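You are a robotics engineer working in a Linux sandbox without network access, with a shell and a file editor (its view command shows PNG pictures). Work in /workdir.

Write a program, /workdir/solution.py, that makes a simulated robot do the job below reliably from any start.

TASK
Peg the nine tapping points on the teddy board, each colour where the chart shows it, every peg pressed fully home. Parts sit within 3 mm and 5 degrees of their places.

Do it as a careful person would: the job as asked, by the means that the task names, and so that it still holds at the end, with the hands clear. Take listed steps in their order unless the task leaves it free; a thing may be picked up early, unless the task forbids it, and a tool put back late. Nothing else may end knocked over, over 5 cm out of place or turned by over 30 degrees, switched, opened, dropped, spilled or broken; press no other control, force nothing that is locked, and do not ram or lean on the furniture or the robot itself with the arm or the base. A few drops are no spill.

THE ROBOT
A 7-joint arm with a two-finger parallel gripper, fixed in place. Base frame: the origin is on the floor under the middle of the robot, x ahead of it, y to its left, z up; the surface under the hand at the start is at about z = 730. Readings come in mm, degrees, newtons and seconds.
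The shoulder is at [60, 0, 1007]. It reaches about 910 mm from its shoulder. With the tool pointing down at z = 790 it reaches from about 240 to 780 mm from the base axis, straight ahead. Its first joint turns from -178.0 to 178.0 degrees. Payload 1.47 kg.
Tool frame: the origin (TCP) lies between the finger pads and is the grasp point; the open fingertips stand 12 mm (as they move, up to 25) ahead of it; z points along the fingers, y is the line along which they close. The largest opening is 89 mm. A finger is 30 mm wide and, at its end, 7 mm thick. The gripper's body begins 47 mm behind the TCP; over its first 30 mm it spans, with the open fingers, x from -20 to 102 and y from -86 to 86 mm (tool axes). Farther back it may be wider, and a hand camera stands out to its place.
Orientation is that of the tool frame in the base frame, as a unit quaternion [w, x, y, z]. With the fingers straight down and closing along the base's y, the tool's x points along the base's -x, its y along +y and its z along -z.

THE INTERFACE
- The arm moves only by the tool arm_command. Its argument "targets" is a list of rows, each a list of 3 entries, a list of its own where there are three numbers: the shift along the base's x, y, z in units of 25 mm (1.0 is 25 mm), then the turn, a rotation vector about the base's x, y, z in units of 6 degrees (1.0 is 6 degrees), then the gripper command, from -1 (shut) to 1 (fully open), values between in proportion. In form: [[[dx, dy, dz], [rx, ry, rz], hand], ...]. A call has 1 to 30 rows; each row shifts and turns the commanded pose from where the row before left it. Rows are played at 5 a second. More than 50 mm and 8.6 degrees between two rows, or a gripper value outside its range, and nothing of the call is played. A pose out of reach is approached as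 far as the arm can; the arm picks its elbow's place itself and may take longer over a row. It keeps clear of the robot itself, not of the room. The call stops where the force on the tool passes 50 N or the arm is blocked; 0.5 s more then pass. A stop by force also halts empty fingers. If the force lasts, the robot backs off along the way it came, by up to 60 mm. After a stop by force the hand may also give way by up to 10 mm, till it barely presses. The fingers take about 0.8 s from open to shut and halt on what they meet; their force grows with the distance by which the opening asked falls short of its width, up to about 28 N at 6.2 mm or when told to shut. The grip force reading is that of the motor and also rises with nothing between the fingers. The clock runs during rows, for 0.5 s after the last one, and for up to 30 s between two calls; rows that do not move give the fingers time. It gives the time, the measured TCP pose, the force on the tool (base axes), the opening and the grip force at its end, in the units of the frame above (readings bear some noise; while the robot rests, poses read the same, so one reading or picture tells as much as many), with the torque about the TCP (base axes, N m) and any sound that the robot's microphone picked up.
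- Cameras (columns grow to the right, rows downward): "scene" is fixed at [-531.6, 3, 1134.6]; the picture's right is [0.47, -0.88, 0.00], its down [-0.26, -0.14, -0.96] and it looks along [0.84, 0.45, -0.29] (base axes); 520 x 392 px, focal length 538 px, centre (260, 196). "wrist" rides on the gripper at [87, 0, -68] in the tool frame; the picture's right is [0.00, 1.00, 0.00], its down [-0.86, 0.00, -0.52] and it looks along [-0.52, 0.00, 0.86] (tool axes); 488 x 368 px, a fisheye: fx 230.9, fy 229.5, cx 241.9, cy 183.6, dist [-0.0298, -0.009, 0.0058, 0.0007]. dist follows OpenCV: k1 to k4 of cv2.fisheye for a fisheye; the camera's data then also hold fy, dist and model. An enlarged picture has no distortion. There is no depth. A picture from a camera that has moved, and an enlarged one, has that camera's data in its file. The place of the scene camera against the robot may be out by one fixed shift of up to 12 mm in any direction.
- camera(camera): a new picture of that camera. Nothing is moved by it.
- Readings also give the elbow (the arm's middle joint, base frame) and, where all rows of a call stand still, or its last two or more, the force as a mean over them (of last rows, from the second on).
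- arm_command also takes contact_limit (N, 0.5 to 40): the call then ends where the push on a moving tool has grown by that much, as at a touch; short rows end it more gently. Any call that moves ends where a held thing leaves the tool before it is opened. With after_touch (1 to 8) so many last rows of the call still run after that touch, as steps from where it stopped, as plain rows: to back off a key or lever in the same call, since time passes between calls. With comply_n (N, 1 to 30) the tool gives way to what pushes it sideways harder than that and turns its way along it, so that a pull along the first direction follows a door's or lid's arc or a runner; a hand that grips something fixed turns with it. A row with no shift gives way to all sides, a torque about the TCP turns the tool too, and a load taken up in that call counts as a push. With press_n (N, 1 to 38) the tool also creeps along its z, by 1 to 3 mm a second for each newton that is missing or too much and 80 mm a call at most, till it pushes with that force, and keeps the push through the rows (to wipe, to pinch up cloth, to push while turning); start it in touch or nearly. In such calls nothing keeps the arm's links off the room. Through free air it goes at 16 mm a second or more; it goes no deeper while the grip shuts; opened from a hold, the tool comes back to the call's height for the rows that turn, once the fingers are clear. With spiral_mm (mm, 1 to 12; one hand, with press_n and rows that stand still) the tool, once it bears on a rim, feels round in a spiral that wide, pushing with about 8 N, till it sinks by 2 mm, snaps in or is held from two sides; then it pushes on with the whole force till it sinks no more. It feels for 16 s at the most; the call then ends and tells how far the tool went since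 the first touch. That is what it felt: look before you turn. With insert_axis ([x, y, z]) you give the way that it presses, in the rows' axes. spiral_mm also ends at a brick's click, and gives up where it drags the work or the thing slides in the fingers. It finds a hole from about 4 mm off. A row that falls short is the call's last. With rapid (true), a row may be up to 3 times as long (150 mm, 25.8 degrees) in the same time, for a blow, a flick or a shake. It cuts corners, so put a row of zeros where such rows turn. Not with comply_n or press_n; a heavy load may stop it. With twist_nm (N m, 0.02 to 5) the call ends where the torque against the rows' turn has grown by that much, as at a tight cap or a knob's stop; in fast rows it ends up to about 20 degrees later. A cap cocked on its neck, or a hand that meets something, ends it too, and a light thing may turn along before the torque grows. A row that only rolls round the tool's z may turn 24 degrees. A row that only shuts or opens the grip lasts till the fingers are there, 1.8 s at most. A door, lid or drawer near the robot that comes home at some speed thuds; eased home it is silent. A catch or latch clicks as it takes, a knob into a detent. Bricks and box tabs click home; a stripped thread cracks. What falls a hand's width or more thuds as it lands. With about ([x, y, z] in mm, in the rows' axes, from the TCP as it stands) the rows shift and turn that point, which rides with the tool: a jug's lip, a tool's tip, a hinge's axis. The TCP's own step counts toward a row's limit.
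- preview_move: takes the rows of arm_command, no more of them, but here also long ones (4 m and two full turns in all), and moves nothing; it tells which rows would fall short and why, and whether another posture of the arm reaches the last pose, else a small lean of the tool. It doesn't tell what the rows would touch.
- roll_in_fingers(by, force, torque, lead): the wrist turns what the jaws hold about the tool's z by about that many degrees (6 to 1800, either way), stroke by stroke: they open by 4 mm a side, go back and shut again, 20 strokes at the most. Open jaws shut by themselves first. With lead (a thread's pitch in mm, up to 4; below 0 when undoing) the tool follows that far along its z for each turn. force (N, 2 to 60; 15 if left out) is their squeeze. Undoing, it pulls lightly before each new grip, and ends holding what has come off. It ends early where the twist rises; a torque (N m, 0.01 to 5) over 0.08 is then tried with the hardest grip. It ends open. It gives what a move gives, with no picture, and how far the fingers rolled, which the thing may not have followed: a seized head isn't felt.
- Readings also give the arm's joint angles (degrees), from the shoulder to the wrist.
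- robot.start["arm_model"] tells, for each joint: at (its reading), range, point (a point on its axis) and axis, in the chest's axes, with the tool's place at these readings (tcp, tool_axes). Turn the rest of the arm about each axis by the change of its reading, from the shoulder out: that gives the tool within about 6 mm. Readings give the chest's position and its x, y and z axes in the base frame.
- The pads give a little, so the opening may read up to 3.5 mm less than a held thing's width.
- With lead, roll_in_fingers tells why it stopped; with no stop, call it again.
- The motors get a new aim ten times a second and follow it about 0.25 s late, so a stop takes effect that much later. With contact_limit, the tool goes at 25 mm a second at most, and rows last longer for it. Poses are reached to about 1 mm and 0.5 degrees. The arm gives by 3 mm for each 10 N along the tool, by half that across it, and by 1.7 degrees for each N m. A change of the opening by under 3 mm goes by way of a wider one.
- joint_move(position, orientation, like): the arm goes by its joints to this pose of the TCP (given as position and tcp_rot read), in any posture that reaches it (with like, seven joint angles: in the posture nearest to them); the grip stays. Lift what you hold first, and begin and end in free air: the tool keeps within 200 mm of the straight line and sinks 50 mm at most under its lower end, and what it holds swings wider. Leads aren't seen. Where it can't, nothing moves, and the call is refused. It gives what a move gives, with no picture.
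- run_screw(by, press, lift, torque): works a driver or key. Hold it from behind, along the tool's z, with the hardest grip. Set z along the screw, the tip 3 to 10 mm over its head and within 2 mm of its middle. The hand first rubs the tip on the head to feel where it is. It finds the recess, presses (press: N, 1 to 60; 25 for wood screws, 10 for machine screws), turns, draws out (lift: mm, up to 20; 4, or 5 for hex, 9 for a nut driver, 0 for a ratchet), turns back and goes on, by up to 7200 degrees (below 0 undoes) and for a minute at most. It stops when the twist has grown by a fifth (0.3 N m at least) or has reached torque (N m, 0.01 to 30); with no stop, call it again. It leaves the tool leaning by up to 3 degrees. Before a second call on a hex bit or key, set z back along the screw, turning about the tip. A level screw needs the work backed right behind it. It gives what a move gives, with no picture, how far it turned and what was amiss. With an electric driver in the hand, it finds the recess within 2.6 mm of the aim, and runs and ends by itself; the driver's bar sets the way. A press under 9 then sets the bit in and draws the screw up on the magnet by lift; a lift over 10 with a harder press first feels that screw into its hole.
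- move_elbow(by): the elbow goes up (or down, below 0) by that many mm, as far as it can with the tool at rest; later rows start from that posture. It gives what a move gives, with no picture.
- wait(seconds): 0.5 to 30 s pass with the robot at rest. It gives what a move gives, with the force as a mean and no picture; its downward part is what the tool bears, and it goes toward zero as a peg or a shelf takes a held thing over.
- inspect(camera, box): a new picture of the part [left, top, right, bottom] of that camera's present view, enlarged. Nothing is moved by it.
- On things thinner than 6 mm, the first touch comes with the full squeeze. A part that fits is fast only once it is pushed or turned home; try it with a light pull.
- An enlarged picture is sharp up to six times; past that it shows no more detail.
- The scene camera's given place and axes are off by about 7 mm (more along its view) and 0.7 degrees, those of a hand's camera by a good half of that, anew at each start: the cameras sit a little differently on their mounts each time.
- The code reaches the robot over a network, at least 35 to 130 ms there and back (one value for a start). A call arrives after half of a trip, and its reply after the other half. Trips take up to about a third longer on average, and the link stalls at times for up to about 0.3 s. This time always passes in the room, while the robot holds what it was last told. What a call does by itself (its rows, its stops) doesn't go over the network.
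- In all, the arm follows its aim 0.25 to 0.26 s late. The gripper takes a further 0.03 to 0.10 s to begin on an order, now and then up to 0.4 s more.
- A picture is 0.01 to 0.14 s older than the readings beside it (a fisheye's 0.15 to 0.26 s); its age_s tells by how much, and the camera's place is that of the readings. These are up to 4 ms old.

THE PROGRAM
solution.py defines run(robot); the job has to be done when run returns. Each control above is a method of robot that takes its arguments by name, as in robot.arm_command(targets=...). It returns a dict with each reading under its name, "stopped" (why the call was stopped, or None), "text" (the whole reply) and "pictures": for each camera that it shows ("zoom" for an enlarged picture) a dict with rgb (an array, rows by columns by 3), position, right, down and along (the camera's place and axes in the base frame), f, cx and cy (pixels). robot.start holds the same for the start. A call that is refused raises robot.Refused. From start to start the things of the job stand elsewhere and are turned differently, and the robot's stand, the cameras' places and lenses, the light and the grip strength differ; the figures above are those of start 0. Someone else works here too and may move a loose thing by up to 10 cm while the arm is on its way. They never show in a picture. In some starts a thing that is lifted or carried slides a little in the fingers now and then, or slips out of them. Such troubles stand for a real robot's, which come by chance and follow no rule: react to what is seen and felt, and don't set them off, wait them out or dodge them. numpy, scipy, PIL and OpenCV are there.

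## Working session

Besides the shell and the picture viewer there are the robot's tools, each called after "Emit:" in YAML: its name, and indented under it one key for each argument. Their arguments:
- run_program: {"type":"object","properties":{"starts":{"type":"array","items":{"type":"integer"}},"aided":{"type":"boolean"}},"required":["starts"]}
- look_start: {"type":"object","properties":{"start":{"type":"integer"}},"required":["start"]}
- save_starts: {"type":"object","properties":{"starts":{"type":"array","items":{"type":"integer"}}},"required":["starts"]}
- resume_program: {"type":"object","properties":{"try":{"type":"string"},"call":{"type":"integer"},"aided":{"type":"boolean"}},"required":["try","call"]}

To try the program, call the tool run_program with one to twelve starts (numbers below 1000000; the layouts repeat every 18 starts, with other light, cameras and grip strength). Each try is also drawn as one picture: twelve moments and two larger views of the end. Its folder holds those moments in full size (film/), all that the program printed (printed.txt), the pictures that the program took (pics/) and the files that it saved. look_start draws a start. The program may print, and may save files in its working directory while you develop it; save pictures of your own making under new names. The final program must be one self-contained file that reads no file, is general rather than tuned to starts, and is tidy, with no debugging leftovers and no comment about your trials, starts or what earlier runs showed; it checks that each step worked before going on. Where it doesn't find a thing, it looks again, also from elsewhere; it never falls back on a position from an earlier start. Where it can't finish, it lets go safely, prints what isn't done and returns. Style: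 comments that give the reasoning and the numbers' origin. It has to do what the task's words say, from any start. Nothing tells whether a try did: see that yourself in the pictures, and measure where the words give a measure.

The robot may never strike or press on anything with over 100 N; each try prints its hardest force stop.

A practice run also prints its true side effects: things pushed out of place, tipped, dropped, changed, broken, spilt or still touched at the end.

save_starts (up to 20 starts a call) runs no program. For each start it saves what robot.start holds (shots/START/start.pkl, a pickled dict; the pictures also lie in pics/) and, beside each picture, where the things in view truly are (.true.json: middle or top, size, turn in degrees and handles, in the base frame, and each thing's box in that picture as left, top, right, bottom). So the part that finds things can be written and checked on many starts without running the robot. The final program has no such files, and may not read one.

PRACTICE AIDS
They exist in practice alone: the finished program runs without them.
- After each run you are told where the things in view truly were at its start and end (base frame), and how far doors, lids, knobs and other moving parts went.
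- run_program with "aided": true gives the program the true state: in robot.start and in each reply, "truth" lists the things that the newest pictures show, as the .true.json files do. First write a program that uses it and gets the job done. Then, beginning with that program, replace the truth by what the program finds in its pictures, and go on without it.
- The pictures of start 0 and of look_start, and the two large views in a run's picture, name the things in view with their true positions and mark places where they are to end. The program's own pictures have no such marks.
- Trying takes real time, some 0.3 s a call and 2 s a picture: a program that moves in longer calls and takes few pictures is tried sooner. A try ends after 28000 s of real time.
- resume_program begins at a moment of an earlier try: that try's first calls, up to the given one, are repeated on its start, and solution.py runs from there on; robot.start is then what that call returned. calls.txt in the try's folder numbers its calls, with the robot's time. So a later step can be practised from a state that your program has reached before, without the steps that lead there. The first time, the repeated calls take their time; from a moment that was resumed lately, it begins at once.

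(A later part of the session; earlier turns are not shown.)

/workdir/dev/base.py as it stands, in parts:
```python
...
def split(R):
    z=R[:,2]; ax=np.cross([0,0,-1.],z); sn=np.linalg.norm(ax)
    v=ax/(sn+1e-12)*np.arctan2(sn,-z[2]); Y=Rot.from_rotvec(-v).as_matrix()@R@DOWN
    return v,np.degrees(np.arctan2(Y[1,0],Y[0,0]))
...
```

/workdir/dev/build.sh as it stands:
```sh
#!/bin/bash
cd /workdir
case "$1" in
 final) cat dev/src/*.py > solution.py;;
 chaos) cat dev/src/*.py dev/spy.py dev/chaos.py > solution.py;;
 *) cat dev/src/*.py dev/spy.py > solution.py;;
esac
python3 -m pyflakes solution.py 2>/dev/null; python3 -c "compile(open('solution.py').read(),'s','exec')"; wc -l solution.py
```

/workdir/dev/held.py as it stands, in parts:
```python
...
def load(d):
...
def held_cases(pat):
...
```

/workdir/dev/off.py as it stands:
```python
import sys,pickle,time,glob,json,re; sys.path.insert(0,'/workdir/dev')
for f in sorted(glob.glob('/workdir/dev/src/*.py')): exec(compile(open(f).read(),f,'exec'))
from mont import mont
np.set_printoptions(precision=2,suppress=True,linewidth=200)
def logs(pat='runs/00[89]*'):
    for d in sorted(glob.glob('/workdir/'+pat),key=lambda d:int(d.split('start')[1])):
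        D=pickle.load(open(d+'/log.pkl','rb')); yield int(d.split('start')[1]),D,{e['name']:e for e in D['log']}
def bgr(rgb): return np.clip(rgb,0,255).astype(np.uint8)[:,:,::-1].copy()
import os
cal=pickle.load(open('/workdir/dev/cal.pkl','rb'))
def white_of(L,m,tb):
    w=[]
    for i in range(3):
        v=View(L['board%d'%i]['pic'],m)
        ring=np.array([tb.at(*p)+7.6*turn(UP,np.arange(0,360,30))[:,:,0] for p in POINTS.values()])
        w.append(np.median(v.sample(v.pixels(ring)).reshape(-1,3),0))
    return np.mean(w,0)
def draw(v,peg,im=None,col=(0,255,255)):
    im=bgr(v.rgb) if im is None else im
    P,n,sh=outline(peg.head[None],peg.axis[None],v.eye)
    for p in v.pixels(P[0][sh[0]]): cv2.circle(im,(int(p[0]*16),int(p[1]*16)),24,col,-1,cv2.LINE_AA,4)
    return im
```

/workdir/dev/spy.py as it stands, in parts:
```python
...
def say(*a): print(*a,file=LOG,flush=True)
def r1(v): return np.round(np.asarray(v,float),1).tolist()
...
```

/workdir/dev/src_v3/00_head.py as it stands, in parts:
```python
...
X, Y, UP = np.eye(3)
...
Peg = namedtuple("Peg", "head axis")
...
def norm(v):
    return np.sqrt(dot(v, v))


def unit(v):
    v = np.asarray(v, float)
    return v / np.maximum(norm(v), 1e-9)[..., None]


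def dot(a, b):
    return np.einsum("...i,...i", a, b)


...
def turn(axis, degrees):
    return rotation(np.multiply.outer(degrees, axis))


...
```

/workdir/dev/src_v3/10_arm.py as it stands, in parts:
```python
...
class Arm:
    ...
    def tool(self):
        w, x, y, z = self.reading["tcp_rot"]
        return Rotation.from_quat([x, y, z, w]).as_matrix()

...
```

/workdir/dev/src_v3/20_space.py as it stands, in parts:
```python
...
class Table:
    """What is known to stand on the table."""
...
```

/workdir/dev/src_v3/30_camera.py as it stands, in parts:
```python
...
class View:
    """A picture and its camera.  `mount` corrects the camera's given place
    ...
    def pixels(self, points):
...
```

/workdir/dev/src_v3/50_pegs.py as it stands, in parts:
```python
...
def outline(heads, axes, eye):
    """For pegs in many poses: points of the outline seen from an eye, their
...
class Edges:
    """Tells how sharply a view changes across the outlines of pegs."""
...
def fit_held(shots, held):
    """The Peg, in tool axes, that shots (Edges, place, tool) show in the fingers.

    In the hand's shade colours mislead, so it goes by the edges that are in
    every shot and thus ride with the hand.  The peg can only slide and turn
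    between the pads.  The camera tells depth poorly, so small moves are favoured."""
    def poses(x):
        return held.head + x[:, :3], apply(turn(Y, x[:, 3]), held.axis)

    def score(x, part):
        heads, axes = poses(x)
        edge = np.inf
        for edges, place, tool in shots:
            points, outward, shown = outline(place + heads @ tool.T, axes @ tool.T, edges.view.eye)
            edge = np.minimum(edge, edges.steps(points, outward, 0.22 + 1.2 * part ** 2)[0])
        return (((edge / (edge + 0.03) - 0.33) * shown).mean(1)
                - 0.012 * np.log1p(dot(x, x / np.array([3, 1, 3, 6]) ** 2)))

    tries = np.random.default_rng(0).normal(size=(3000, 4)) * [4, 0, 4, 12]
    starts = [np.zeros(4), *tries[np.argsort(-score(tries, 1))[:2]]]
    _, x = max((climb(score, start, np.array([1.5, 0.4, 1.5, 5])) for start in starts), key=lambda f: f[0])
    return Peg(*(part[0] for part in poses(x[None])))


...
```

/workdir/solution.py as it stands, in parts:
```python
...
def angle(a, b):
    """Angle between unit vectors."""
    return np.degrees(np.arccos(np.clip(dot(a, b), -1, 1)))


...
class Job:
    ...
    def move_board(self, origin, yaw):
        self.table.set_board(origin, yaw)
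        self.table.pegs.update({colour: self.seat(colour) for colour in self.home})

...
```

```bash
cd /workdir && grep -h -A1 -E 'fit_held' runs/015_start*/log.txt runs/014_start*/log.txt | grep -v '^--' | paste - - | python3 -c "
import sys,re
for l in sys.stdin:
    m=re.search(r'err \[(.*?)\] tilt (.*?)\'',l)
    if not m: continue
    e=[float(v) for v in m[1].split(',')]
    if max(map(abs,e))>2.3: print(l.strip()[:220])
"; grep -n -B16 -A22 'fit_held (\[-8.3, -0.0, 20.6\]' runs/015_start26/log.txt | cut -c1-170
```

```text
~ fit_held ([-5.7, 0.0, 21.7], 59.8, [-0.2, -0.5, 2.6], 7.4)	= hover ('pink', [-5.8, -0.5, 24.3], 52.4, 'err [-3.5, 2.4, -0.0] tilt 7.9/1')
~ fit_held ([4.3, 6.2, 20.5], 90.2, [-3.5, -0.5, 3.4], 0.1)	= hover ('orange', [0.8, 5.7, 24.0], 89.8, 'err [-1.4, -2.0, -3.3] tilt 90.0/90')
~ fit_held ([0.8, 5.7, 24.0], 89.8, [-0.1, 0.2, 0.2], 0.2)	= hover ('orange', [0.7, 5.9, 24.2], 89.3, 'err [-1.6, -2.5, -3.4] tilt 89.8/90')
~ fit_held ([3.1, -7.2, 20.1], 93.9, [-4.2, 0.3, 3.9], 0.2)	= hover ('white', [-1.1, -6.9, 24.0], 96.3, 'err [-3.0, -2.4, -3.4] tilt 90.5/89')
~ fit_held ([-1.1, -6.9, 24.0], 96.3, [-0.3, -0.0, 0.6], 0.1)	= hover ('white', [-1.4, -6.9, 24.5], 97.7, 'err [-4.1, -3.7, -4.6] tilt 90.1/89')
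~ fit_held ([-7.4, -0.0, 21.8], 29.7, [-1.7, -0.1, 0.8], 0.3)	= hover ('orange', [-9.1, -0.1, 22.7], 30.0, 'err [-2.5, 1.6, -0.6] tilt 0.3/1')
~ fit_held ([-8.3, -0.0, 20.6], 51.6, [-7.8, -0.5, 6.0], 5.8)	= hover ('purple', [-16.1, -0.5, 26.6], 45.8, 'err [-9.4, 3.2, 2.1] tilt 6.8/0')
~ fit_held ([-16.1, -0.5, 26.6], 45.8, [2.6, 0.1, -1.2], 0.9)	= hover ('purple', [-13.5, -0.4, 25.4], 46.6, 'err [-7.3, 2.2, -0.9] tilt 1.1/7')
~ fit_held ([-7.2, -0.0, 20.1], 90.0, [-0.8, 0.5, 1.8], 3.5)	= hover ('green', [-8.0, 0.5, 21.9], 86.5, 'err [1.7, -0.5, -2.8] tilt 86.4/90')
~ fit_held ([-8.0, 0.5, 21.9], 86.5, [-0.0, -0.4, -0.3], 0.7)	= hover ('green', [-8.0, 0.2, 21.6], 85.8, 'err [1.4, -1.2, -2.7] tilt 89.1/93')
~ fit_held ([-9.5, -0.0, 22.3], 30.1, [-3.1, 0.4, 1.4], 1.5)	= hover ('purple', [-12.6, 0.4, 23.7], 31.6, 'err [-2.8, 0.8, -0.3] tilt 1.9/0')
~ fit_held ([-8.8, 0.0, 21.6], 30.4, [-4.4, -0.5, 5.5], 3.4)	= hover ('purple', [-13.2, -0.5, 27.1], 33.7, 'err [-5.7, -1.4, -1.3] tilt 4.2/0')
~ fit_held ([-13.2, -0.5, 27.1], 33.7, [0.0, -0.1, 0.1], 1.1)	= hover ('purple', [-13.2, -0.5, 27.2], 32.6, 'err [-6.5, 1.1, -1.4] tilt 1.3/4')
865-  ~ fit purple 3 0.41 [0.3, -0.3, 0.2] 0.9
866-  ~ fit purple 1 0.53 [0.2, -0.2, 0.2] 0.4
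867-   #508 t861 2 [-0.9, 0.3, -19.8]  -> [478.3, 523.4, 804.0] F [-0.4, 0.0, 0.2] gap 25.4  
868-   #509 t863 9 [0.1, -0.5, -23.2] {'contact_limit': 4} -> [477.5, 522.8, 780.3] F [0.3, 0.5, -0.3] gap 25.4  
869-   #510 t864 2 [0.5, 0.1, 0.3]  -> [477.4, 522.9, 780.6] F [-0.6, -0.9, -0.1] gap 25.4  
870-   #511 t865 2 [0.6, 0.0, 0.1]  -> [479.0, 522.7, 780.5] F [0.8, 0.7, -0.4] gap 25.4  
871-   #512 t867 3 [0.0, 0.0, 0.0]  -> [479.0, 522.7, 780.5] F [-0.15, -0.03, -0.03] gap 18.0  
872-= grasp ('purple', [-8.3, -0.0, 20.6], 51.6, 'lean 37', [42.6, 64.9, -6.3, 51.8, 41.9, 80.1, -121.0])
873-lift  cpu 82
874-   #513 t868 6 [0.0, 0.0, 14.0] {'contact_limit': 10} -> [479.3, 523.1, 794.9] F [0.1, -0.6, -0.2] gap 18.0  
875-   #514 t870 3 [0.0, 0.0, 24.5]  -> [478.8, 522.2, 819.1] F [0.0, 0.0, -0.5] gap 18.0  
876-hover purple cpu 82
877-   #515 t876 25 [-158.4, -112.5, 0.9]  -> [320.6, 409.9, 820.0] F [-0.2, -0.2, 0.22] gap 18.0  
878-   #516 inspect 
879-   #517 t877 5 [0.0, 0.0, -19.0] {'contact_limit': 3} -> [320.2, 410.6, 800.4] F [0.0, 0.4, -1.2] gap 18.0  
880-   #518 inspect 
881:  ~ fit_held ([-8.3, -0.0, 20.6], 51.6, [-7.8, -0.5, 6.0], 5.8)
882-= hover ('purple', [-16.1, -0.5, 26.6], 45.8, 'err [-9.4, 3.2, 2.1] tilt 6.8/0')
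883-lift  cpu 82
884-   #519 t879 6 [0.0, 0.0, 14.0] {'contact_limit': 10} -> [320.1, 409.8, 814.6] F [0.0, 0.4, 0.0] gap 18.0  
885-   #520 t880 2 [0.0, 0.0, 2.6]  -> [320.1, 409.9, 817.3] F [0.2, 0.2, -0.7] gap 18.0  
886-hover purple cpu 82
887-   #521 t882 3 [8.4, -2.9, 3.7]  -> [328.6, 406.4, 821.7] F [0.46, -0.11, 0.22] gap 18.0  
888-   #522 inspect 
889-   #523 t884 5 [0.0, 0.0, -19.0] {'contact_limit': 3} -> [329.2, 406.7, 801.3] F [0.0, 0.0, 0.4] gap 18.0  
890-   #524 inspect 
891-  ~ fit_held ([-16.1, -0.5, 26.6], 45.8, [2.6, 0.1, -1.2], 0.9)
892-= hover ('purple', [-13.5, -0.4, 25.4], 46.6, 'err [-7.3, 2.2, -0.9] tilt 1.1/7')
893-put_down purple cpu 82
894-   #525 t885 2 [-3.1, 1.0, -7.7] {'contact_limit': 3} -> [325.5, 407.3, 794.1] F [0.6, -0.8, 0.1] gap 18.0  
895-   #526 t887 12 [0.0, 0.0, -10.0] {'contact_limit': 1.5} -> [325.4, 408.3, 789.1] F [-0.1, -0.6, 0.6] gap 18.0 stopped in row 8: the force on the tool changed by as m
896-let_go purple cpu 82
897-   #527 t888 3 [0.0, 0.0, 0.0]  -> [325.4, 408.3, 789.1] F [0.01, 0.18, -0.1] gap 25.0  
898-   #528 t890 5 [-0.0, -0.1, 18.0]  -> [326.3, 408.2, 807.2] F [1.0, -0.5, -0.7] gap 25.0  
899-   #529 t891 2 [0.0, 0.0, 16.8]  -> [325.8, 408.5, 823.9] F [0.0, -0.5, -0.7] gap 25.0  
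900-  ~ plan ('white', inf, True)
901-  ~ plan ('purple', 0.1, True)
902-peg_in purple cpu 83
903-locate purple cpu 83
```

```bash
cd /workdir && cat dev/mont.py | head -20; sed -n 20,40p dev/off.py; cat > dev/t33.py <<'EOF'
exec(open('/workdir/dev/held.py').read().split("if __name__")[0])
C=held_cases('runs/01[45]*'); print(len(C))
ims=[]
for c in C:
    tb=Table(c['origin'],c['yaw']); tb.white=c['white']; prior=Peg(*c['prior'])
    if not c['first'] or abs(prior.axis[0])<.3: continue
    shots=[(Edges(View(s[0],s[1]),tb),s[2],s[3]) for s in c['shots']]
    f=fit_held(shots,prior); e=f.head+7*f.axis-(prior.head+7*prior.axis)-c['off']
    print(c['d'],c['n'],c['colour'],prior.head.round(0),round(np.degrees(np.arctan2(prior.axis[0],prior.axis[2]))),'true',c['off'].round(1),'err',e.round(1))
    if norm(e)>3.5:
        for E,pl,to in shots:
            im=bgr(E.view.rgb*1.5)
            for p,col in ((prior,(0,255,0)),(f,(0,0,255))):
                P,n,sh=outline((pl+to@p.head)[None],(to@p.axis)[None],E.view.eye)
                for q in E.view.pixels(P[0][sh[0]]): cv2.circle(im,tuple(int(v) for v in q),1,col,-1)
            ims.append(cv2.resize(im,(400,400)))
while len(ims)%4: ims.append(ims[0]*0)
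cv2.imwrite('/tmp/h.png',np.vstack([np.hstack(ims[i:i+4]) for i in range(0,len(ims),4)]))
EOF
OMP_NUM_THREADS=1 python3 dev/t33.py
```

```text
import sys,cv2,numpy as np
def mont(ims,cols,out,size=None,labels=None):
    if size: ims=[cv2.resize(i,None,fx=size/max(i.shape[:2]),fy=size/max(i.shape[:2]),interpolation=cv2.INTER_AREA if size<max(i.shape[:2]) else cv2.INTER_CUBIC) for i in ims]
    H=max(i.shape[0] for i in ims);W=max(i.shape[1] for i in ims)
    rows=(len(ims)+cols-1)//cols
    M=np.zeros((H*rows,W*cols,3),np.uint8)
    for k,i in enumerate(ims):
        r,c=divmod(k,cols);M[r*H:r*H+i.shape[0],c*W:c*W+i.shape[1]]=i if i.ndim==3 else i[...,None]
        if labels: cv2.putText(M,str(labels[k]),(c*W+3,r*H+14),0,0.45,(0,0,0),3); cv2.putText(M,str(labels[k]),(c*W+3,r*H+14),0,0.45,(0,255,255),1)
    cv2.imwrite(out,M)
if __name__=='__main__':
    cols=int(sys.argv[1]);size=int(sys.argv[2]);fs=sys.argv[3:]
    mont([cv2.imread(f) for f in fs],cols,'/workdir/dev/t.png',size or None,[f.split('/')[-1][:-4] for f in fs])
    P,n,sh=outline(peg.head[None],peg.axis[None],v.eye)
    for p in v.pixels(P[0][sh[0]]): cv2.circle(im,(int(p[0]*16),int(p[1]*16)),24,col,-1,cv2.LINE_AA,4)
    return im
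78
014_start20 345 purple [ 9.  0. 20.] 38 true [-0.9  0.   0.7] err [0.7 0.7 0.2]
014_start20 421 green [-7. -0. 20.] 90 true [ 0.8  0.4 -0.6] err [-1.5  0.5  2.5]
014_start20 447 green [-8.  0. 22.] 30 true [-1.   0.2 -0.2] err [0.3 0.6 0.3]
014_start25 276 purple [-10.  -0.  22.] 30 true [ 0.4 -1.1 -0.2] err [-2.2  0.9  1.5]
014_start25 326 pink [-10.   0.  21.] 31 true [ 2.5 -1.   1.2] err [-2.2  0.6  1.2]
014_start25 437 yellow [-10.   0.  22.] 30 true [1.  0.3 1. ] err [-0.5 -0.4 -0.7]
014_start26 61 red [ 6. -0. 20.] 23 true [-0.4  0.4  1.5] err [-0.2 -0.1  0.4]
014_start26 310 yellow [ 6. -0. 20.] 30 true [-0.9  0.4  1.8] err [ 0.4 -0.1 -0.3]
014_start26 340 orange [12.  0. 21.] -53 true [1.7 1.  2.1] err [-0.  -0.4 -2. ]
014_start26 439 purple [-9.  0. 22.] 30 true [2.  1.1 1.3] err [-3.9 -0.6  3.7]
014_start33 297 black [ 6.  0. 20.] 30 true [-0.2 -0.3 -0.5] err [-1.1 -0.1  0.7]
015_start19 365 black [ 9.  0. 21.] 45 true [ 0.  -0.8 -0.9] err [-0.2 -0.6  1.3]
015_start19 418 purple [-9.  0. 22.] 30 true [-0.5  0.   0.2] err [ 0.5 -0.9  0.3]
015_start19 479 pink [-9.  0. 22.] 30 true [ 0.8 -0.8 -0.5] err [-0.9 -0.1  1.5]
015_start19 544 white [-8. -0. 22.] 31 true [ 1.1 -0.7 -0.2] err [-0.5 -0.2  0.6]
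015_start19 592 orange [-9. -0. 21.] 53 true [ 1.1 -0.5 -0.9] err [-0.8 -0.5  1.2]
015_start19 615 orange [ 6. -0. 21.] 22 true [ 0.4 -0.1 -1. ] err [-0.2 -0.7  0.9]
015_start20 329 purple [ 9. -0. 21.] 38 true [ 0.6 -0.1  0.8] err [0.1 0.6 0.1]
015_start20 404 black [-9.  0. 22.] 30 true [-0.1  0.4 -0.1] err [-0.3 -0.1 -0.3]
015_start20 524 pink [-6.  0. 22.] 60 true [ 2.2  0.9 -1. ] err [-2.4 -1.1  4.2]
015_start20 584 green [ 0.  0. 20.] 90 true [-3.1  1.6 -0.4] err [-0.3 -1.1  1.3]
015_start20 613 green [-9.  0. 22.] 30 true [-0.3  0.4 -0.4] err [ 0.2 -0.1  0. ]
015_start26 66 red [ 6. -0. 21.] 23 true [-0.1  0.6  0. ] err [-0.4 -0.2  1.5]
015_start26 384 yellow [ 7.  0. 21.] 30 true [-0.1  0.1  1.2] err [-0.1  0.4  0.1]
015_start26 472 orange [-7. -0. 22.] 30 true [ 2.5  0.5 -1. ] err [-2.7 -0.   2.7]
015_start26 516 purple [-8. -0. 21.] 52 true [ 1.   1.  -0.4] err [-6.6 -0.6  5.6]
015_start26 573 white [-9.  0. 22.] 30 true [ 1.9 -0.1  1.2] err [-0.9  0.7  0. ]
015_start26 677 black [-9. -0. 22.] 30 true [ 0.1  0.8 -0.5] err [-0.1 -0.3  1.4]
015_start33 257 black [ 6.  0. 21.] 30 true [ 0.7 -0.2 -0.3] err [-2.  -0.3  1.1]
015_start33 284 green [-9. -0. 22.] 30 true [ 0.5 -0.3 -0.2] err [-0.4 -0.3  0.7]
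015_start33 328 white [-9. -0. 22.] 30 true [-0.7 -1.3  1.7] err [ 0.2  0.5 -0.9]
015_start33 597 yellow [-9.  0. 22.] 30 true [ 0.2 -0.5  0.6] err [-0.6 -0.3  0.4]
015_start33 640 pink [ 8.  0. 22.] 83 true [ 0.8 -0.5  0.6] err [-0.4 -0.4 -0.7]
015_start33 661 pink [-10.   0.  21.] 30 true [ 0.9 -1.1  0.5] err [-1.   0.5  0. ]
```

View /tmp/h.png

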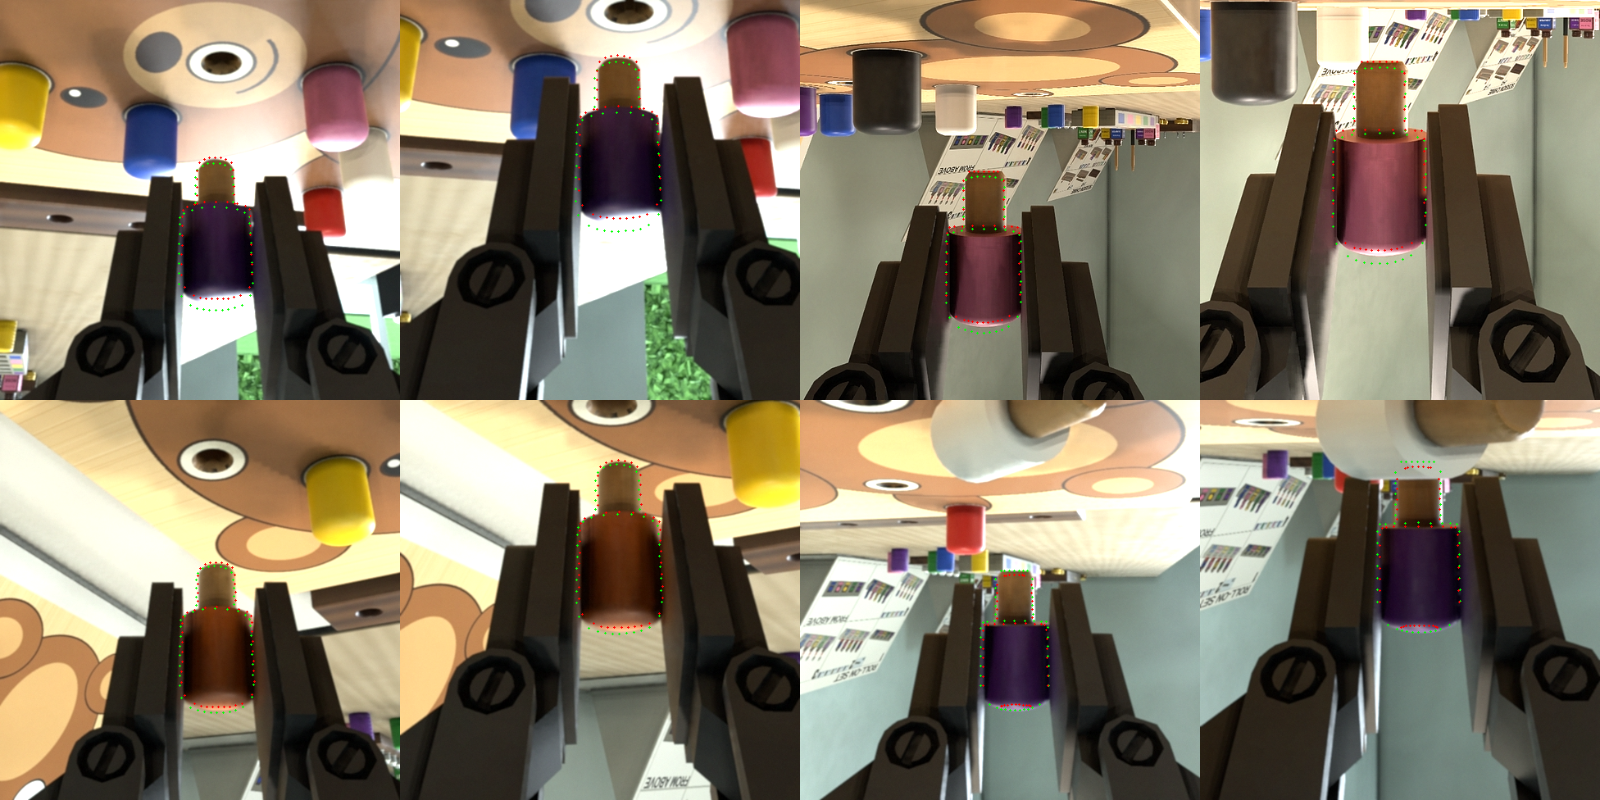

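```bash
cd /workdir && cat > dev/t34.py <<'EOF'
exec(open('/workdir/dev/held.py').read().split("if __name__")[0])
if not os.path.exists('/tmp/hc.pkl'):
    C=[c for c in held_cases('runs/01[2345]*') if c['first']]
    C=[c for i,c in enumerate(C) if abs(c['prior'][1][0])>.3 or i%3==0]; pickle.dump(C,open('/tmp/hc.pkl','wb'))
C=pickle.load(open('/tmp/hc.pkl','rb')); print(len(C))
for c in C:
    tb=Table(c['origin'],c['yaw']); tb.white=c['white']; c['prior']=Peg(*c['prior']); c['S']=[(Edges(View(s[0],s[1]),tb),s[2],s[3]) for s in c['shots']]
src=open('/workdir/dev/src/50_pegs.py').read()
a="- 0.012 * np.log1p(dot(x, x / np.array([3, 1, 3, 6]) ** 2)))"; assert a in src
for k in sys.argv[1:]:
    exec(src.replace(a,a[:-1]+"-%s*((x[:, :3] @ shots[0][2].T)[:, :2]**2).sum(1))"%k),globals())
    for name in ('none','down','any'):
        rnd=np.random.default_rng(1); E=[]
        for c in C:
            p=c['prior']; tool=c['S'][0][2]; d=np.zeros(3); t=0
            if name=='down': d=unit(-UP@tool*[1,0,1])*rnd.uniform(2,7); t=rnd.normal()*5
            if name=='any': d=turn(Y,rnd.uniform(0,360))[:,0]*rnd.uniform(2,6); t=rnd.normal()*5
            f=fit_held(c['S'],Peg(p.head-d,turn(Y,t)@p.axis))
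            e=tool@(f.head+7*f.axis-(p.head+7*p.axis)-c['off']); E.append([norm(e[:2]),abs(e[2]),abs(p.axis[0])>.3])
        E=np.array(E); s=E[:,2]>0
        print(k,name,'slant: h med %.1f p90 %.1f max %.1f >3: %d/%d'%(np.median(E[s,0]),np.percentile(E[s,0],90),E[s,0].max(),(E[s,0]>3).sum(),s.sum()),'| upright: med %.1f p90 %.1f max %.1f >3: %d/%d'%(np.median(E[~s,0]),np.percentile(E[~s,0],90),E[~s,0].max(),(E[~s,0]>3).sum(),(~s).sum()),'| v max %.1f'%E[:,1].max(),flush=True)
EOF
export OMP_NUM_THREADS=1; rm -f /tmp/hc.pkl; python3 dev/t34.py; (python3 dev/t34.py 0 0.001 > /tmp/a.txt 2>&1 &); python3 dev/t34.py 0.002 0.004; sleep 5; cat /tmp/a.txt
```

```text
117bash:  5493 Killed                     python3 dev/t34.py 0.002 0.004
```

```bash
cd /workdir && pkill -f t34.py; free -m | head -2; python3 - <<'EOF'
p='dev/t34.py'; s=open(p).read()
s=s.replace("c['S']=[(Edges(View(s[0],s[1]),tb),s[2],s[3]) for s in c['shots']]","c['tb']=tb")
s=s.replace("p=c['prior']; tool=c['S'][0][2];","S=[(Edges(View(s[0],s[1]),c['tb']),s[2],s[3]) for s in c['shots']]; p=c['prior']; tool=S[0][2];").replace("fit_held(c['S']","fit_held(S")
open(p,'w').write(s)
EOF
export OMP_NUM_THREADS=1; (timeout 560 python3 dev/t34.py 0 0.001 > /tmp/a.txt 2>&1 &); timeout 560 python3 dev/t34.py 0.002 0.004; sleep 8; cat /tmp/a.txt
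```

```text
               total        used        free      shared  buff/cache   available
Mem:            3987        2276        1773          13         121        1710
117
0.002 none slant: h med 1.0 p90 1.9 max 3.6 >3: 2/72 | upright: med 1.1 p90 1.9 max 2.6 >3: 0/45 | v max 2.2
0.002 down slant: h med 1.0 p90 2.0 max 4.7 >3: 3/72 | upright: med 1.1 p90 2.2 max 3.1 >3: 1/45 | v max 15.8
0.002 any slant: h med 1.6 p90 3.9 max 5.4 >3: 14/72 | upright: med 1.3 p90 3.5 max 3.9 >3: 7/45 | v max 8.1
0.004 none slant: h med 1.0 p90 1.9 max 3.5 >3: 1/72 | upright: med 1.1 p90 2.0 max 2.6 >3: 0/45 | v max 2.0
0.004 down slant: h med 1.0 p90 1.9 max 3.5 >3: 1/72 | upright: med 1.2 p90 2.1 max 3.6 >3: 1/45 | v max 14.4
0.004 any slant: h med 1.7 p90 4.1 max 6.9 >3: 15/72 | upright: med 1.5 p90 3.5 max 4.9 >3: 7/45 | v max 8.3
117
0 none slant: h med 0.9 p90 2.3 max 8.5 >3: 4/72 | upright: med 1.1 p90 1.9 max 2.5 >3: 0/45 | v max 2.5
0 down slant: h med 1.2 p90 2.7 max 10.5 >3: 6/72 | upright: med 1.0 p90 2.1 max 3.6 >3: 1/45 | v max 12.0
0 any slant: h med 1.4 p90 3.2 max 6.6 >3: 8/72 | upright: med 1.3 p90 2.9 max 3.7 >3: 3/45 | v max 4.2
0.001 none slant: h med 0.9 p90 2.1 max 4.7 >3: 3/72 | upright: med 1.1 p90 1.9 max 2.6 >3: 0/45 | v max 2.5
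0.001 down slant: h med 1.0 p90 2.1 max 5.3 >3: 3/72 | upright: med 1.0 p90 2.2 max 3.0 >3: 2/45 | v max 15.5
0.001 any slant: h med 1.5 p90 3.7 max 5.9 >3: 12/72 | upright: med 1.2 p90 3.2 max 3.7 >3: 6/45 | v max 13.7
```

```bash
cd /workdir && sed -i 's|"-%s\*((x\[:, :3\] @ shots\[0\]\[2\].T)\[:, :2\]\*\*2).sum(1))"%k|"-(x[:, :3] @ shots[0][2].T)**2@np.array([%s])/1000)"%k|' dev/t34.py && grep -n 'exec(src' dev/t34.py; export OMP_NUM_THREADS=1; (timeout 560 python3 dev/t34.py 1.5,1.5,0.3 > /tmp/a.txt 2>&1 &); timeout 560 python3 dev/t34.py 1.5,1.5,0.7; sleep 8; cat /tmp/a.txt
```

```text
11:    exec(src.replace(a,a[:-1]+"-(x[:, :3] @ shots[0][2].T)**2@np.array([%s])/1000)"%k),globals())
117
1.5,1.5,0.7 none slant: h med 0.9 p90 1.9 max 3.9 >3: 2/72 | upright: med 1.1 p90 1.7 max 2.5 >3: 0/45 | v max 2.1
1.5,1.5,0.7 down slant: h med 1.0 p90 2.2 max 4.9 >3: 4/72 | upright: med 0.9 p90 2.3 max 3.1 >3: 2/45 | v max 13.6
1.5,1.5,0.7 any slant: h med 1.5 p90 3.7 max 5.5 >3: 13/72 | upright: med 1.4 p90 3.3 max 3.7 >3: 7/45 | v max 5.1
117
1.5,1.5,0.3 none slant: h med 0.9 p90 1.9 max 3.8 >3: 2/72 | upright: med 1.1 p90 1.7 max 2.6 >3: 0/45 | v max 2.2
1.5,1.5,0.3 down slant: h med 1.0 p90 2.0 max 5.0 >3: 4/72 | upright: med 1.0 p90 2.4 max 3.1 >3: 1/45 | v max 14.7
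1.5,1.5,0.3 any slant: h med 1.5 p90 3.7 max 5.5 >3: 12/72 | upright: med 1.2 p90 3.3 max 3.7 >3: 7/45 | v max 5.5
```

```bash
cd /workdir && python3 - <<'EOF'
p='dev/src/50_pegs.py'; s=open(p).read()
a='''        return (((edge / (edge + 0.03) - 0.33) * shown).mean(1)
                - 0.012 * np.log1p(dot(x, x / np.array([3, 1, 3, 6]) ** 2)))
'''
b='''        return (((edge / (edge + 0.03) - 0.33) * shown).mean(1)
                - 0.012 * np.log1p(dot(x, x / np.array([3, 1, 3, 6]) ** 2))
                - (x[:, :3] @ tool.T) ** 2 @ [0.0015, 0.0015, 0.0005])
'''
assert a in s; s=s.replace(a,b)
a='''    between the pads.  The camera tells depth poorly, so small moves are favoured."""'''
b='''    between the pads.  The camera tells depth poorly, so small moves are favoured,
    and those that go with the peg's weight more than level ones."""'''
assert a in s; s=s.replace(a,b)
open(p,'w').write(s)
EOF
cat > dev/chaos2.py <<'EOF'

# ---- development only: the peg sits otherwise than believed; the board stands otherwise than believed
_grasp=Job.grasp; C2=dict(n=0,rnd=None)
def grasp(self,colour,place,tool,width,evidence):
    if C2['rnd'] is None: C2['rnd']=np.random.default_rng(int(abs(self.robot.start['pictures']['wrist']['rgb'].astype(int).sum())))
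    rnd=C2['rnd']; C2['n']+=1; peg=self.table.pegs[colour]
    if self.tries[colour]==1 and rnd.random()<.7:
        planned=Peg((peg.head-place)@tool*[1,0,1],unit(peg.axis@tool*[1,0,1]))
        t=turn(tool[:,1],rnd.normal()*8)@tool; d=np.array([rnd.uniform(-4,4),0,0])+unit(-UP@tool*[1,0,1])*rnd.uniform(1,7)
        _grasp(self,colour,peg.head-t@(planned.head+d),t,width,evidence)
        say('CHAOS slide',r1(self.held.head-planned.head),r1(angle(self.held.axis,planned.axis))); self.held=planned
    else: _grasp(self,colour,place,tool,width,evidence)
    if C2['n'] in (3,7):
        d=turn(UP,rnd.uniform(0,360))[:,0]*rnd.uniform(8,70); a=rnd.normal()*8; say('CHAOS board',r1(d),r1(a))
        self.move_board(self.table.origin+d,self.table.yaw+a)
Job.grasp=grasp
EOF
sed -i 's| chaos) | chaos2) cat dev/src/*.py dev/spy.py dev/chaos2.py > solution.py;;\n chaos) |' dev/build.sh; dev/build.sh chaos2
```

```text
1770 solution.py
```

Emit:
run_program:
  starts: [21,22,19,27]
  aided: true

```text
start 21: the program ran to its end; ended at 710 s after 452 calls; force stops 0; side effects: none; picture: runs/016_start21/film.png
truly, at the start (base frame, mm): teddy board middle [250.0, 460.0, 743.0], turned 0.0 degrees; red peg middle [494.0, 407.0, 748.0], turned -136.0 degrees; orange peg middle [50.0, 316.0, 748.0], turned 169.0 degrees; yellow peg middle [471.0, 374.0, 739.0], turned 85.0 degrees; green peg middle [103.0, 623.0, 748.0], turned 142.0 degrees; blue peg middle [115.0, 429.0, 748.0], turned -103.0 degrees; purple peg middle [491.0, 640.0, 748.0], turned 26.0 degrees; pink peg middle [497.0, 491.0, 748.0], turned 37.0 degrees; white peg middle [24.0, 409.0, 748.0], turned 69.0 degrees; black peg middle [25.0, 540.0, 748.0], turned 137.0 degrees; peg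 strip middle [78.0, 480.0, 740.0], turned 0.0 degrees; peg strip middle [409.0, 489.0, 740.0], turned -1.0 degrees; points chart middle [244.0, 780.0, 863.0], turned 5.0 degrees
truly, at the end (base frame, mm): teddy board middle [250.0, 460.0, 743.0], turned 0.0 degrees; red peg middle [163.0, 410.0, 761.0], turned -134.0 degrees; orange peg middle [250.0, 572.0, 761.0], turned 165.0 degrees; yellow peg middle [225.0, 543.0, 761.0], turned -31.0 degrees; green peg middle [307.0, 522.0, 761.0], turned 101.0 degrees; blue peg middle [213.0, 499.0, 761.0], turned -100.0 degrees; purple peg middle [250.0, 485.0, 761.0], turned 13.0 degrees; pink peg middle [250.0, 449.0, 761.0], turned 46.0 degrees; white peg middle [217.0, 420.0, 761.0], turned 58.0 degrees; black peg middle [297.0, 386.0, 761.0], turned 139.0 degrees; peg strip middle [78.0, 480.0, 740.0], turned 0.0 degrees; peg strip middle [409.0, 489.0, 740.0], turned -1.0 degrees; points chart middle [244.0, 780.0, 863.0], turned 5.0 degrees; flashcards middle [565.0, 395.0, 738.0], turned 6.0 degrees; pocket pad middle [570.0, 500.0, 739.0], turned 180.0 degrees; balm tin middle [575.0, 585.0, 739.0], turned 0.0 degrees
truly, parts that move: mailer left inner wall turns from 90 (shut) to 0 (open) degrees: 0 at the start, 0 to 0 on the way, 0 at the end; mailer left outer wall turns from 90 (shut) to 0 (open) degrees: 0 at the start, 0 to 0 on the way, 0 at the end; mailer left wall top turns from 90 (shut) to 0 (open) degrees: 0 at the start, 0 to 0 on the way, 0 at the end; mailer left front ear turns from 90 (shut) to 0 (open) degrees: -0 at the start, -0 to -0 on the way, -0 at the end; mailer left back ear turns from 90 (shut) to 0 (open) degrees: 0 at the start, 0 to 0 on the way, 0 at the end; mailer left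 lid wing turns from 90 (shut) to 0 (open) degrees: 0 at the start, 0 to 0 on the way, 0 at the end
green: the peg is no longer where it was
all nine pegs are home
t=709 calls=452 cpu=81 tries 112611111

start 22: the program ran to its end; ended at 693 s after 425 calls; force stops 0; side effects: none; picture: runs/016_start22/film.png
truly, at the start (base frame, mm): teddy board middle [460.0, 250.0, 743.0], turned -90.0 degrees; red peg middle [407.0, 17.0, 748.0], turned 110.0 degrees; orange peg middle [305.0, 406.0, 748.0], turned 0.0 degrees; yellow peg middle [609.0, -9.0, 748.0], turned 175.0 degrees; green peg middle [570.0, 422.0, 754.0], turned 90.0 degrees; blue peg middle [439.0, 385.0, 748.0], turned -5.0 degrees; purple peg middle [559.0, 21.0, 748.0], turned -67.0 degrees; pink peg middle [462.0, -8.0, 748.0], turned 176.0 degrees; white peg middle [463.0, 473.0, 748.0], turned -131.0 degrees; black peg middle [653.0, 418.0, 748.0], turned 128.0 degrees; peg strip middle [480.0, 422.0, 740.0], turned -90.0 degrees
truly, at the end (base frame, mm): teddy board middle [460.0, 250.0, 743.0], turned -90.0 degrees; red peg middle [410.0, 337.0, 761.0], turned 112.0 degrees; orange peg middle [572.0, 250.0, 761.0], turned -3.0 degrees; yellow peg middle [543.0, 275.0, 761.0], turned 110.0 degrees; green peg middle [522.0, 193.0, 761.0], turned -121.0 degrees; blue peg middle [499.0, 287.0, 761.0], turned -5.0 degrees; purple peg middle [485.0, 250.0, 761.0], turned -102.0 degrees; pink peg middle [449.0, 250.0, 761.0], turned -131.0 degrees; white peg middle [420.0, 283.0, 761.0], turned -125.0 degrees; black peg middle [386.0, 203.0, 761.0], turned 152.0 degrees; peg strip middle [480.0, 78.0, 740.0], turned -90.0 degrees; peg strip middle [480.0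, 422.0, 740.0], turned -90.0 degrees; flashcards middle [395.0, -65.0, 738.0], turned -84.0 degrees; pocket pad middle [500.0, -70.0, 739.0], turned 90.0 degrees; balm tin middle [585.0, -75.0, 739.0], turned -90.0 degrees; points chart middle [781.0, 162.0, 863.0], turned -97.0 degrees
truly, parts that move: mailer left inner wall turns from 90 (shut) to 0 (open) degrees: 0 at the start, 0 to 0 on the way, 0 at the end; mailer left wall top turns from 90 (shut) to 0 (open) degrees: 0 at the start, 0 to 0 on the way, 0 at the end; mailer left front ear turns from 90 (shut) to 0 (open) degrees: -0 at the start, -0 to -0 on the way, -0 at the end; mailer left lid wing turns from 90 (shut) to 0 (open) degrees: 0 at the start, 0 to 0 on the way, 0 at the end
green: the peg slipped out
all nine pegs are home
t=693 calls=425 cpu=49 tries 111411121

start 19: the program ran to its end; ended at 615 s after 378 calls; force stops 0; side effects: none; picture: runs/016_start19/film.png
truly, at the start (base frame, mm): teddy board middle [710.0, 100.0, 743.0], turned -90.0 degrees; red peg middle [632.0, -157.0, 748.0], turned -97.0 degrees; orange peg middle [548.0, 286.0, 748.0], turned 36.0 degrees; yellow peg middle [702.0, -44.0, 753.0], turned -172.0 degrees; green peg middle [578.0, 245.0, 748.0], turned 112.0 degrees; blue peg middle [654.0, 237.0, 748.0], turned -15.0 degrees; purple peg middle [597.0, -47.0, 748.0], turned 72.0 degrees; pink peg middle [546.0, -55.0, 748.0], turned -129.0 degrees; white peg middle [649.0, 325.0, 748.0], turned -138.0 degrees; black peg middle [860.0, 242.0, 748.0], turned -95.0 degrees
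truly, at the end (base frame, mm): teddy board middle [710.0, 100.0, 743.0], turned -90.0 degrees; red peg middle [660.0, 187.0, 761.0], turned -101.0 degrees; orange peg middle [822.0, 100.0, 761.0], turned -65.0 degrees; yellow peg middle [793.0, 125.0, 761.0], turned 27.0 degrees; green peg middle [772.0, 43.0, 761.0], turned 159.0 degrees; blue peg middle [749.0, 137.0, 761.0], turned -32.0 degrees; purple peg middle [735.0, 100.0, 761.0], turned 146.0 degrees; pink peg middle [699.0, 100.0, 761.0], turned -137.0 degrees; white peg middle [670.0, 133.0, 761.0], turned -141.0 degrees; black peg middle [636.0, 53.0, 761.0], turned -161.0 degrees; peg strip middle [730.0, -72.0, 740.0], turned -90.0 degrees; flashcards middle [645.0, -215.0, 738.0], turned -84.0 degrees; pocket pad middle [750.0, -220.0, 739.0], turned 90.0 degrees; balm tin middle [835.0, -225.0, 739.0], turned -90.0 degrees; points chart middle [1003.0, 90.0, 863.0], turned -86.0 degrees; peg strip middle [730.0, 272.0, 740.0], turned -90.0 degrees
truly, parts that move: mailer left inner wall turns from 90 (shut) to 0 (open) degrees: 0 at the start, 0 to 0 on the way, 0 at the end; mailer left wall top turns from 90 (shut) to 0 (open) degrees: 0 at the start, 0 to 0 on the way, 0 at the end; mailer left front ear turns from 90 (shut) to 0 (open) degrees: -0 at the start, -0 to -0 on the way, -0 at the end
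purple: the fingers shut to 0.0 mm instead of 18
all nine pegs are home
t=615 calls=378 cpu=41 tries 111113111

start 27: the program ran to its end; ended at 528 s after 357 calls; force stops 0; side effects: none; picture: runs/016_start27/film.png
truly, at the start (base frame, mm): teddy board middle [350.0, 460.0, 743.0], turned 0.0 degrees; red peg middle [456.0, 638.0, 748.0], turned 59.0 degrees; orange peg middle [128.0, 525.0, 748.0], turned 13.0 degrees; yellow peg middle [602.0, 413.0, 748.0], turned 18.0 degrees; green peg middle [120.0, 453.0, 748.0], turned 96.0 degrees; blue peg middle [205.0, 294.0, 748.0], turned -136.0 degrees; purple peg middle [598.0, 337.0, 748.0], turned -46.0 degrees; pink peg middle [583.0, 496.0, 748.0], turned -158.0 degrees; white peg middle [135.0, 289.0, 748.0], turned -87.0 degrees; black peg middle [247.0, 637.0, 748.0], turned -127.0 degrees; peg strip middle [178.0, 480.0, 740.0], turned 0.0 degrees
truly, at the end (base frame, mm): teddy board middle [350.0, 460.0, 743.0], turned 0.0 degrees; red peg middle [263.0, 410.0, 761.0], turned 31.0 degrees; orange peg middle [350.0, 572.0, 761.0], turned 10.0 degrees; yellow peg middle [325.0, 543.0, 761.0], turned 24.0 degrees; green peg middle [407.0, 522.0, 761.0], turned 94.0 degrees; blue peg middle [313.0, 499.0, 761.0], turned -131.0 degrees; purple peg middle [350.0, 485.0, 761.0], turned -43.0 degrees; pink peg middle [350.0, 449.0, 761.0], turned 143.0 degrees; white peg middle [317.0, 420.0, 761.0], turned -83.0 degrees; black peg middle [397.0, 386.0, 761.0], turned -121.0 degrees; peg strip middle [178.0, 480.0, 740.0], turned 0.0 degrees; peg strip middle [522.0, 480.0, 740.0], turned 0.0 degrees; points chart middle [363.0, 798.0, 863.0], turned 7.0 degrees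; pocket pad middle [670.0, 500.0, 739.0], turned 180.0 degrees; flashcards middle [665.0, 395.0, 738.0], turned 6.0 degrees; balm tin middle [675.0, 585.0, 739.0], turned 0.0 degrees
truly, parts that move: mailer left inner wall turns from 90 (shut) to 0 (open) degrees: 0 at the start, 0 to 0 on the way, 0 at the end; mailer left outer wall turns from 90 (shut) to 0 (open) degrees: 0 at the start, 0 to 0 on the way, 0 at the end; mailer left front ear turns from 90 (shut) to 0 (open) degrees: -0 at the start, -0 to -0 on the way, -0 at the end; mailer left wall top turns from 90 (shut) to 0 (open) degrees: 0 at the start, 0 to 0 on the way, 0 at the end; mailer left back ear turns from 90 (shut) to 0 (open) degrees: 0 at the start, 0 to 0 on the way, 0 at the end
black: the arm fell short of its pose
all nine pegs are home
t=528 calls=357 cpu=41 tries 111111112
```

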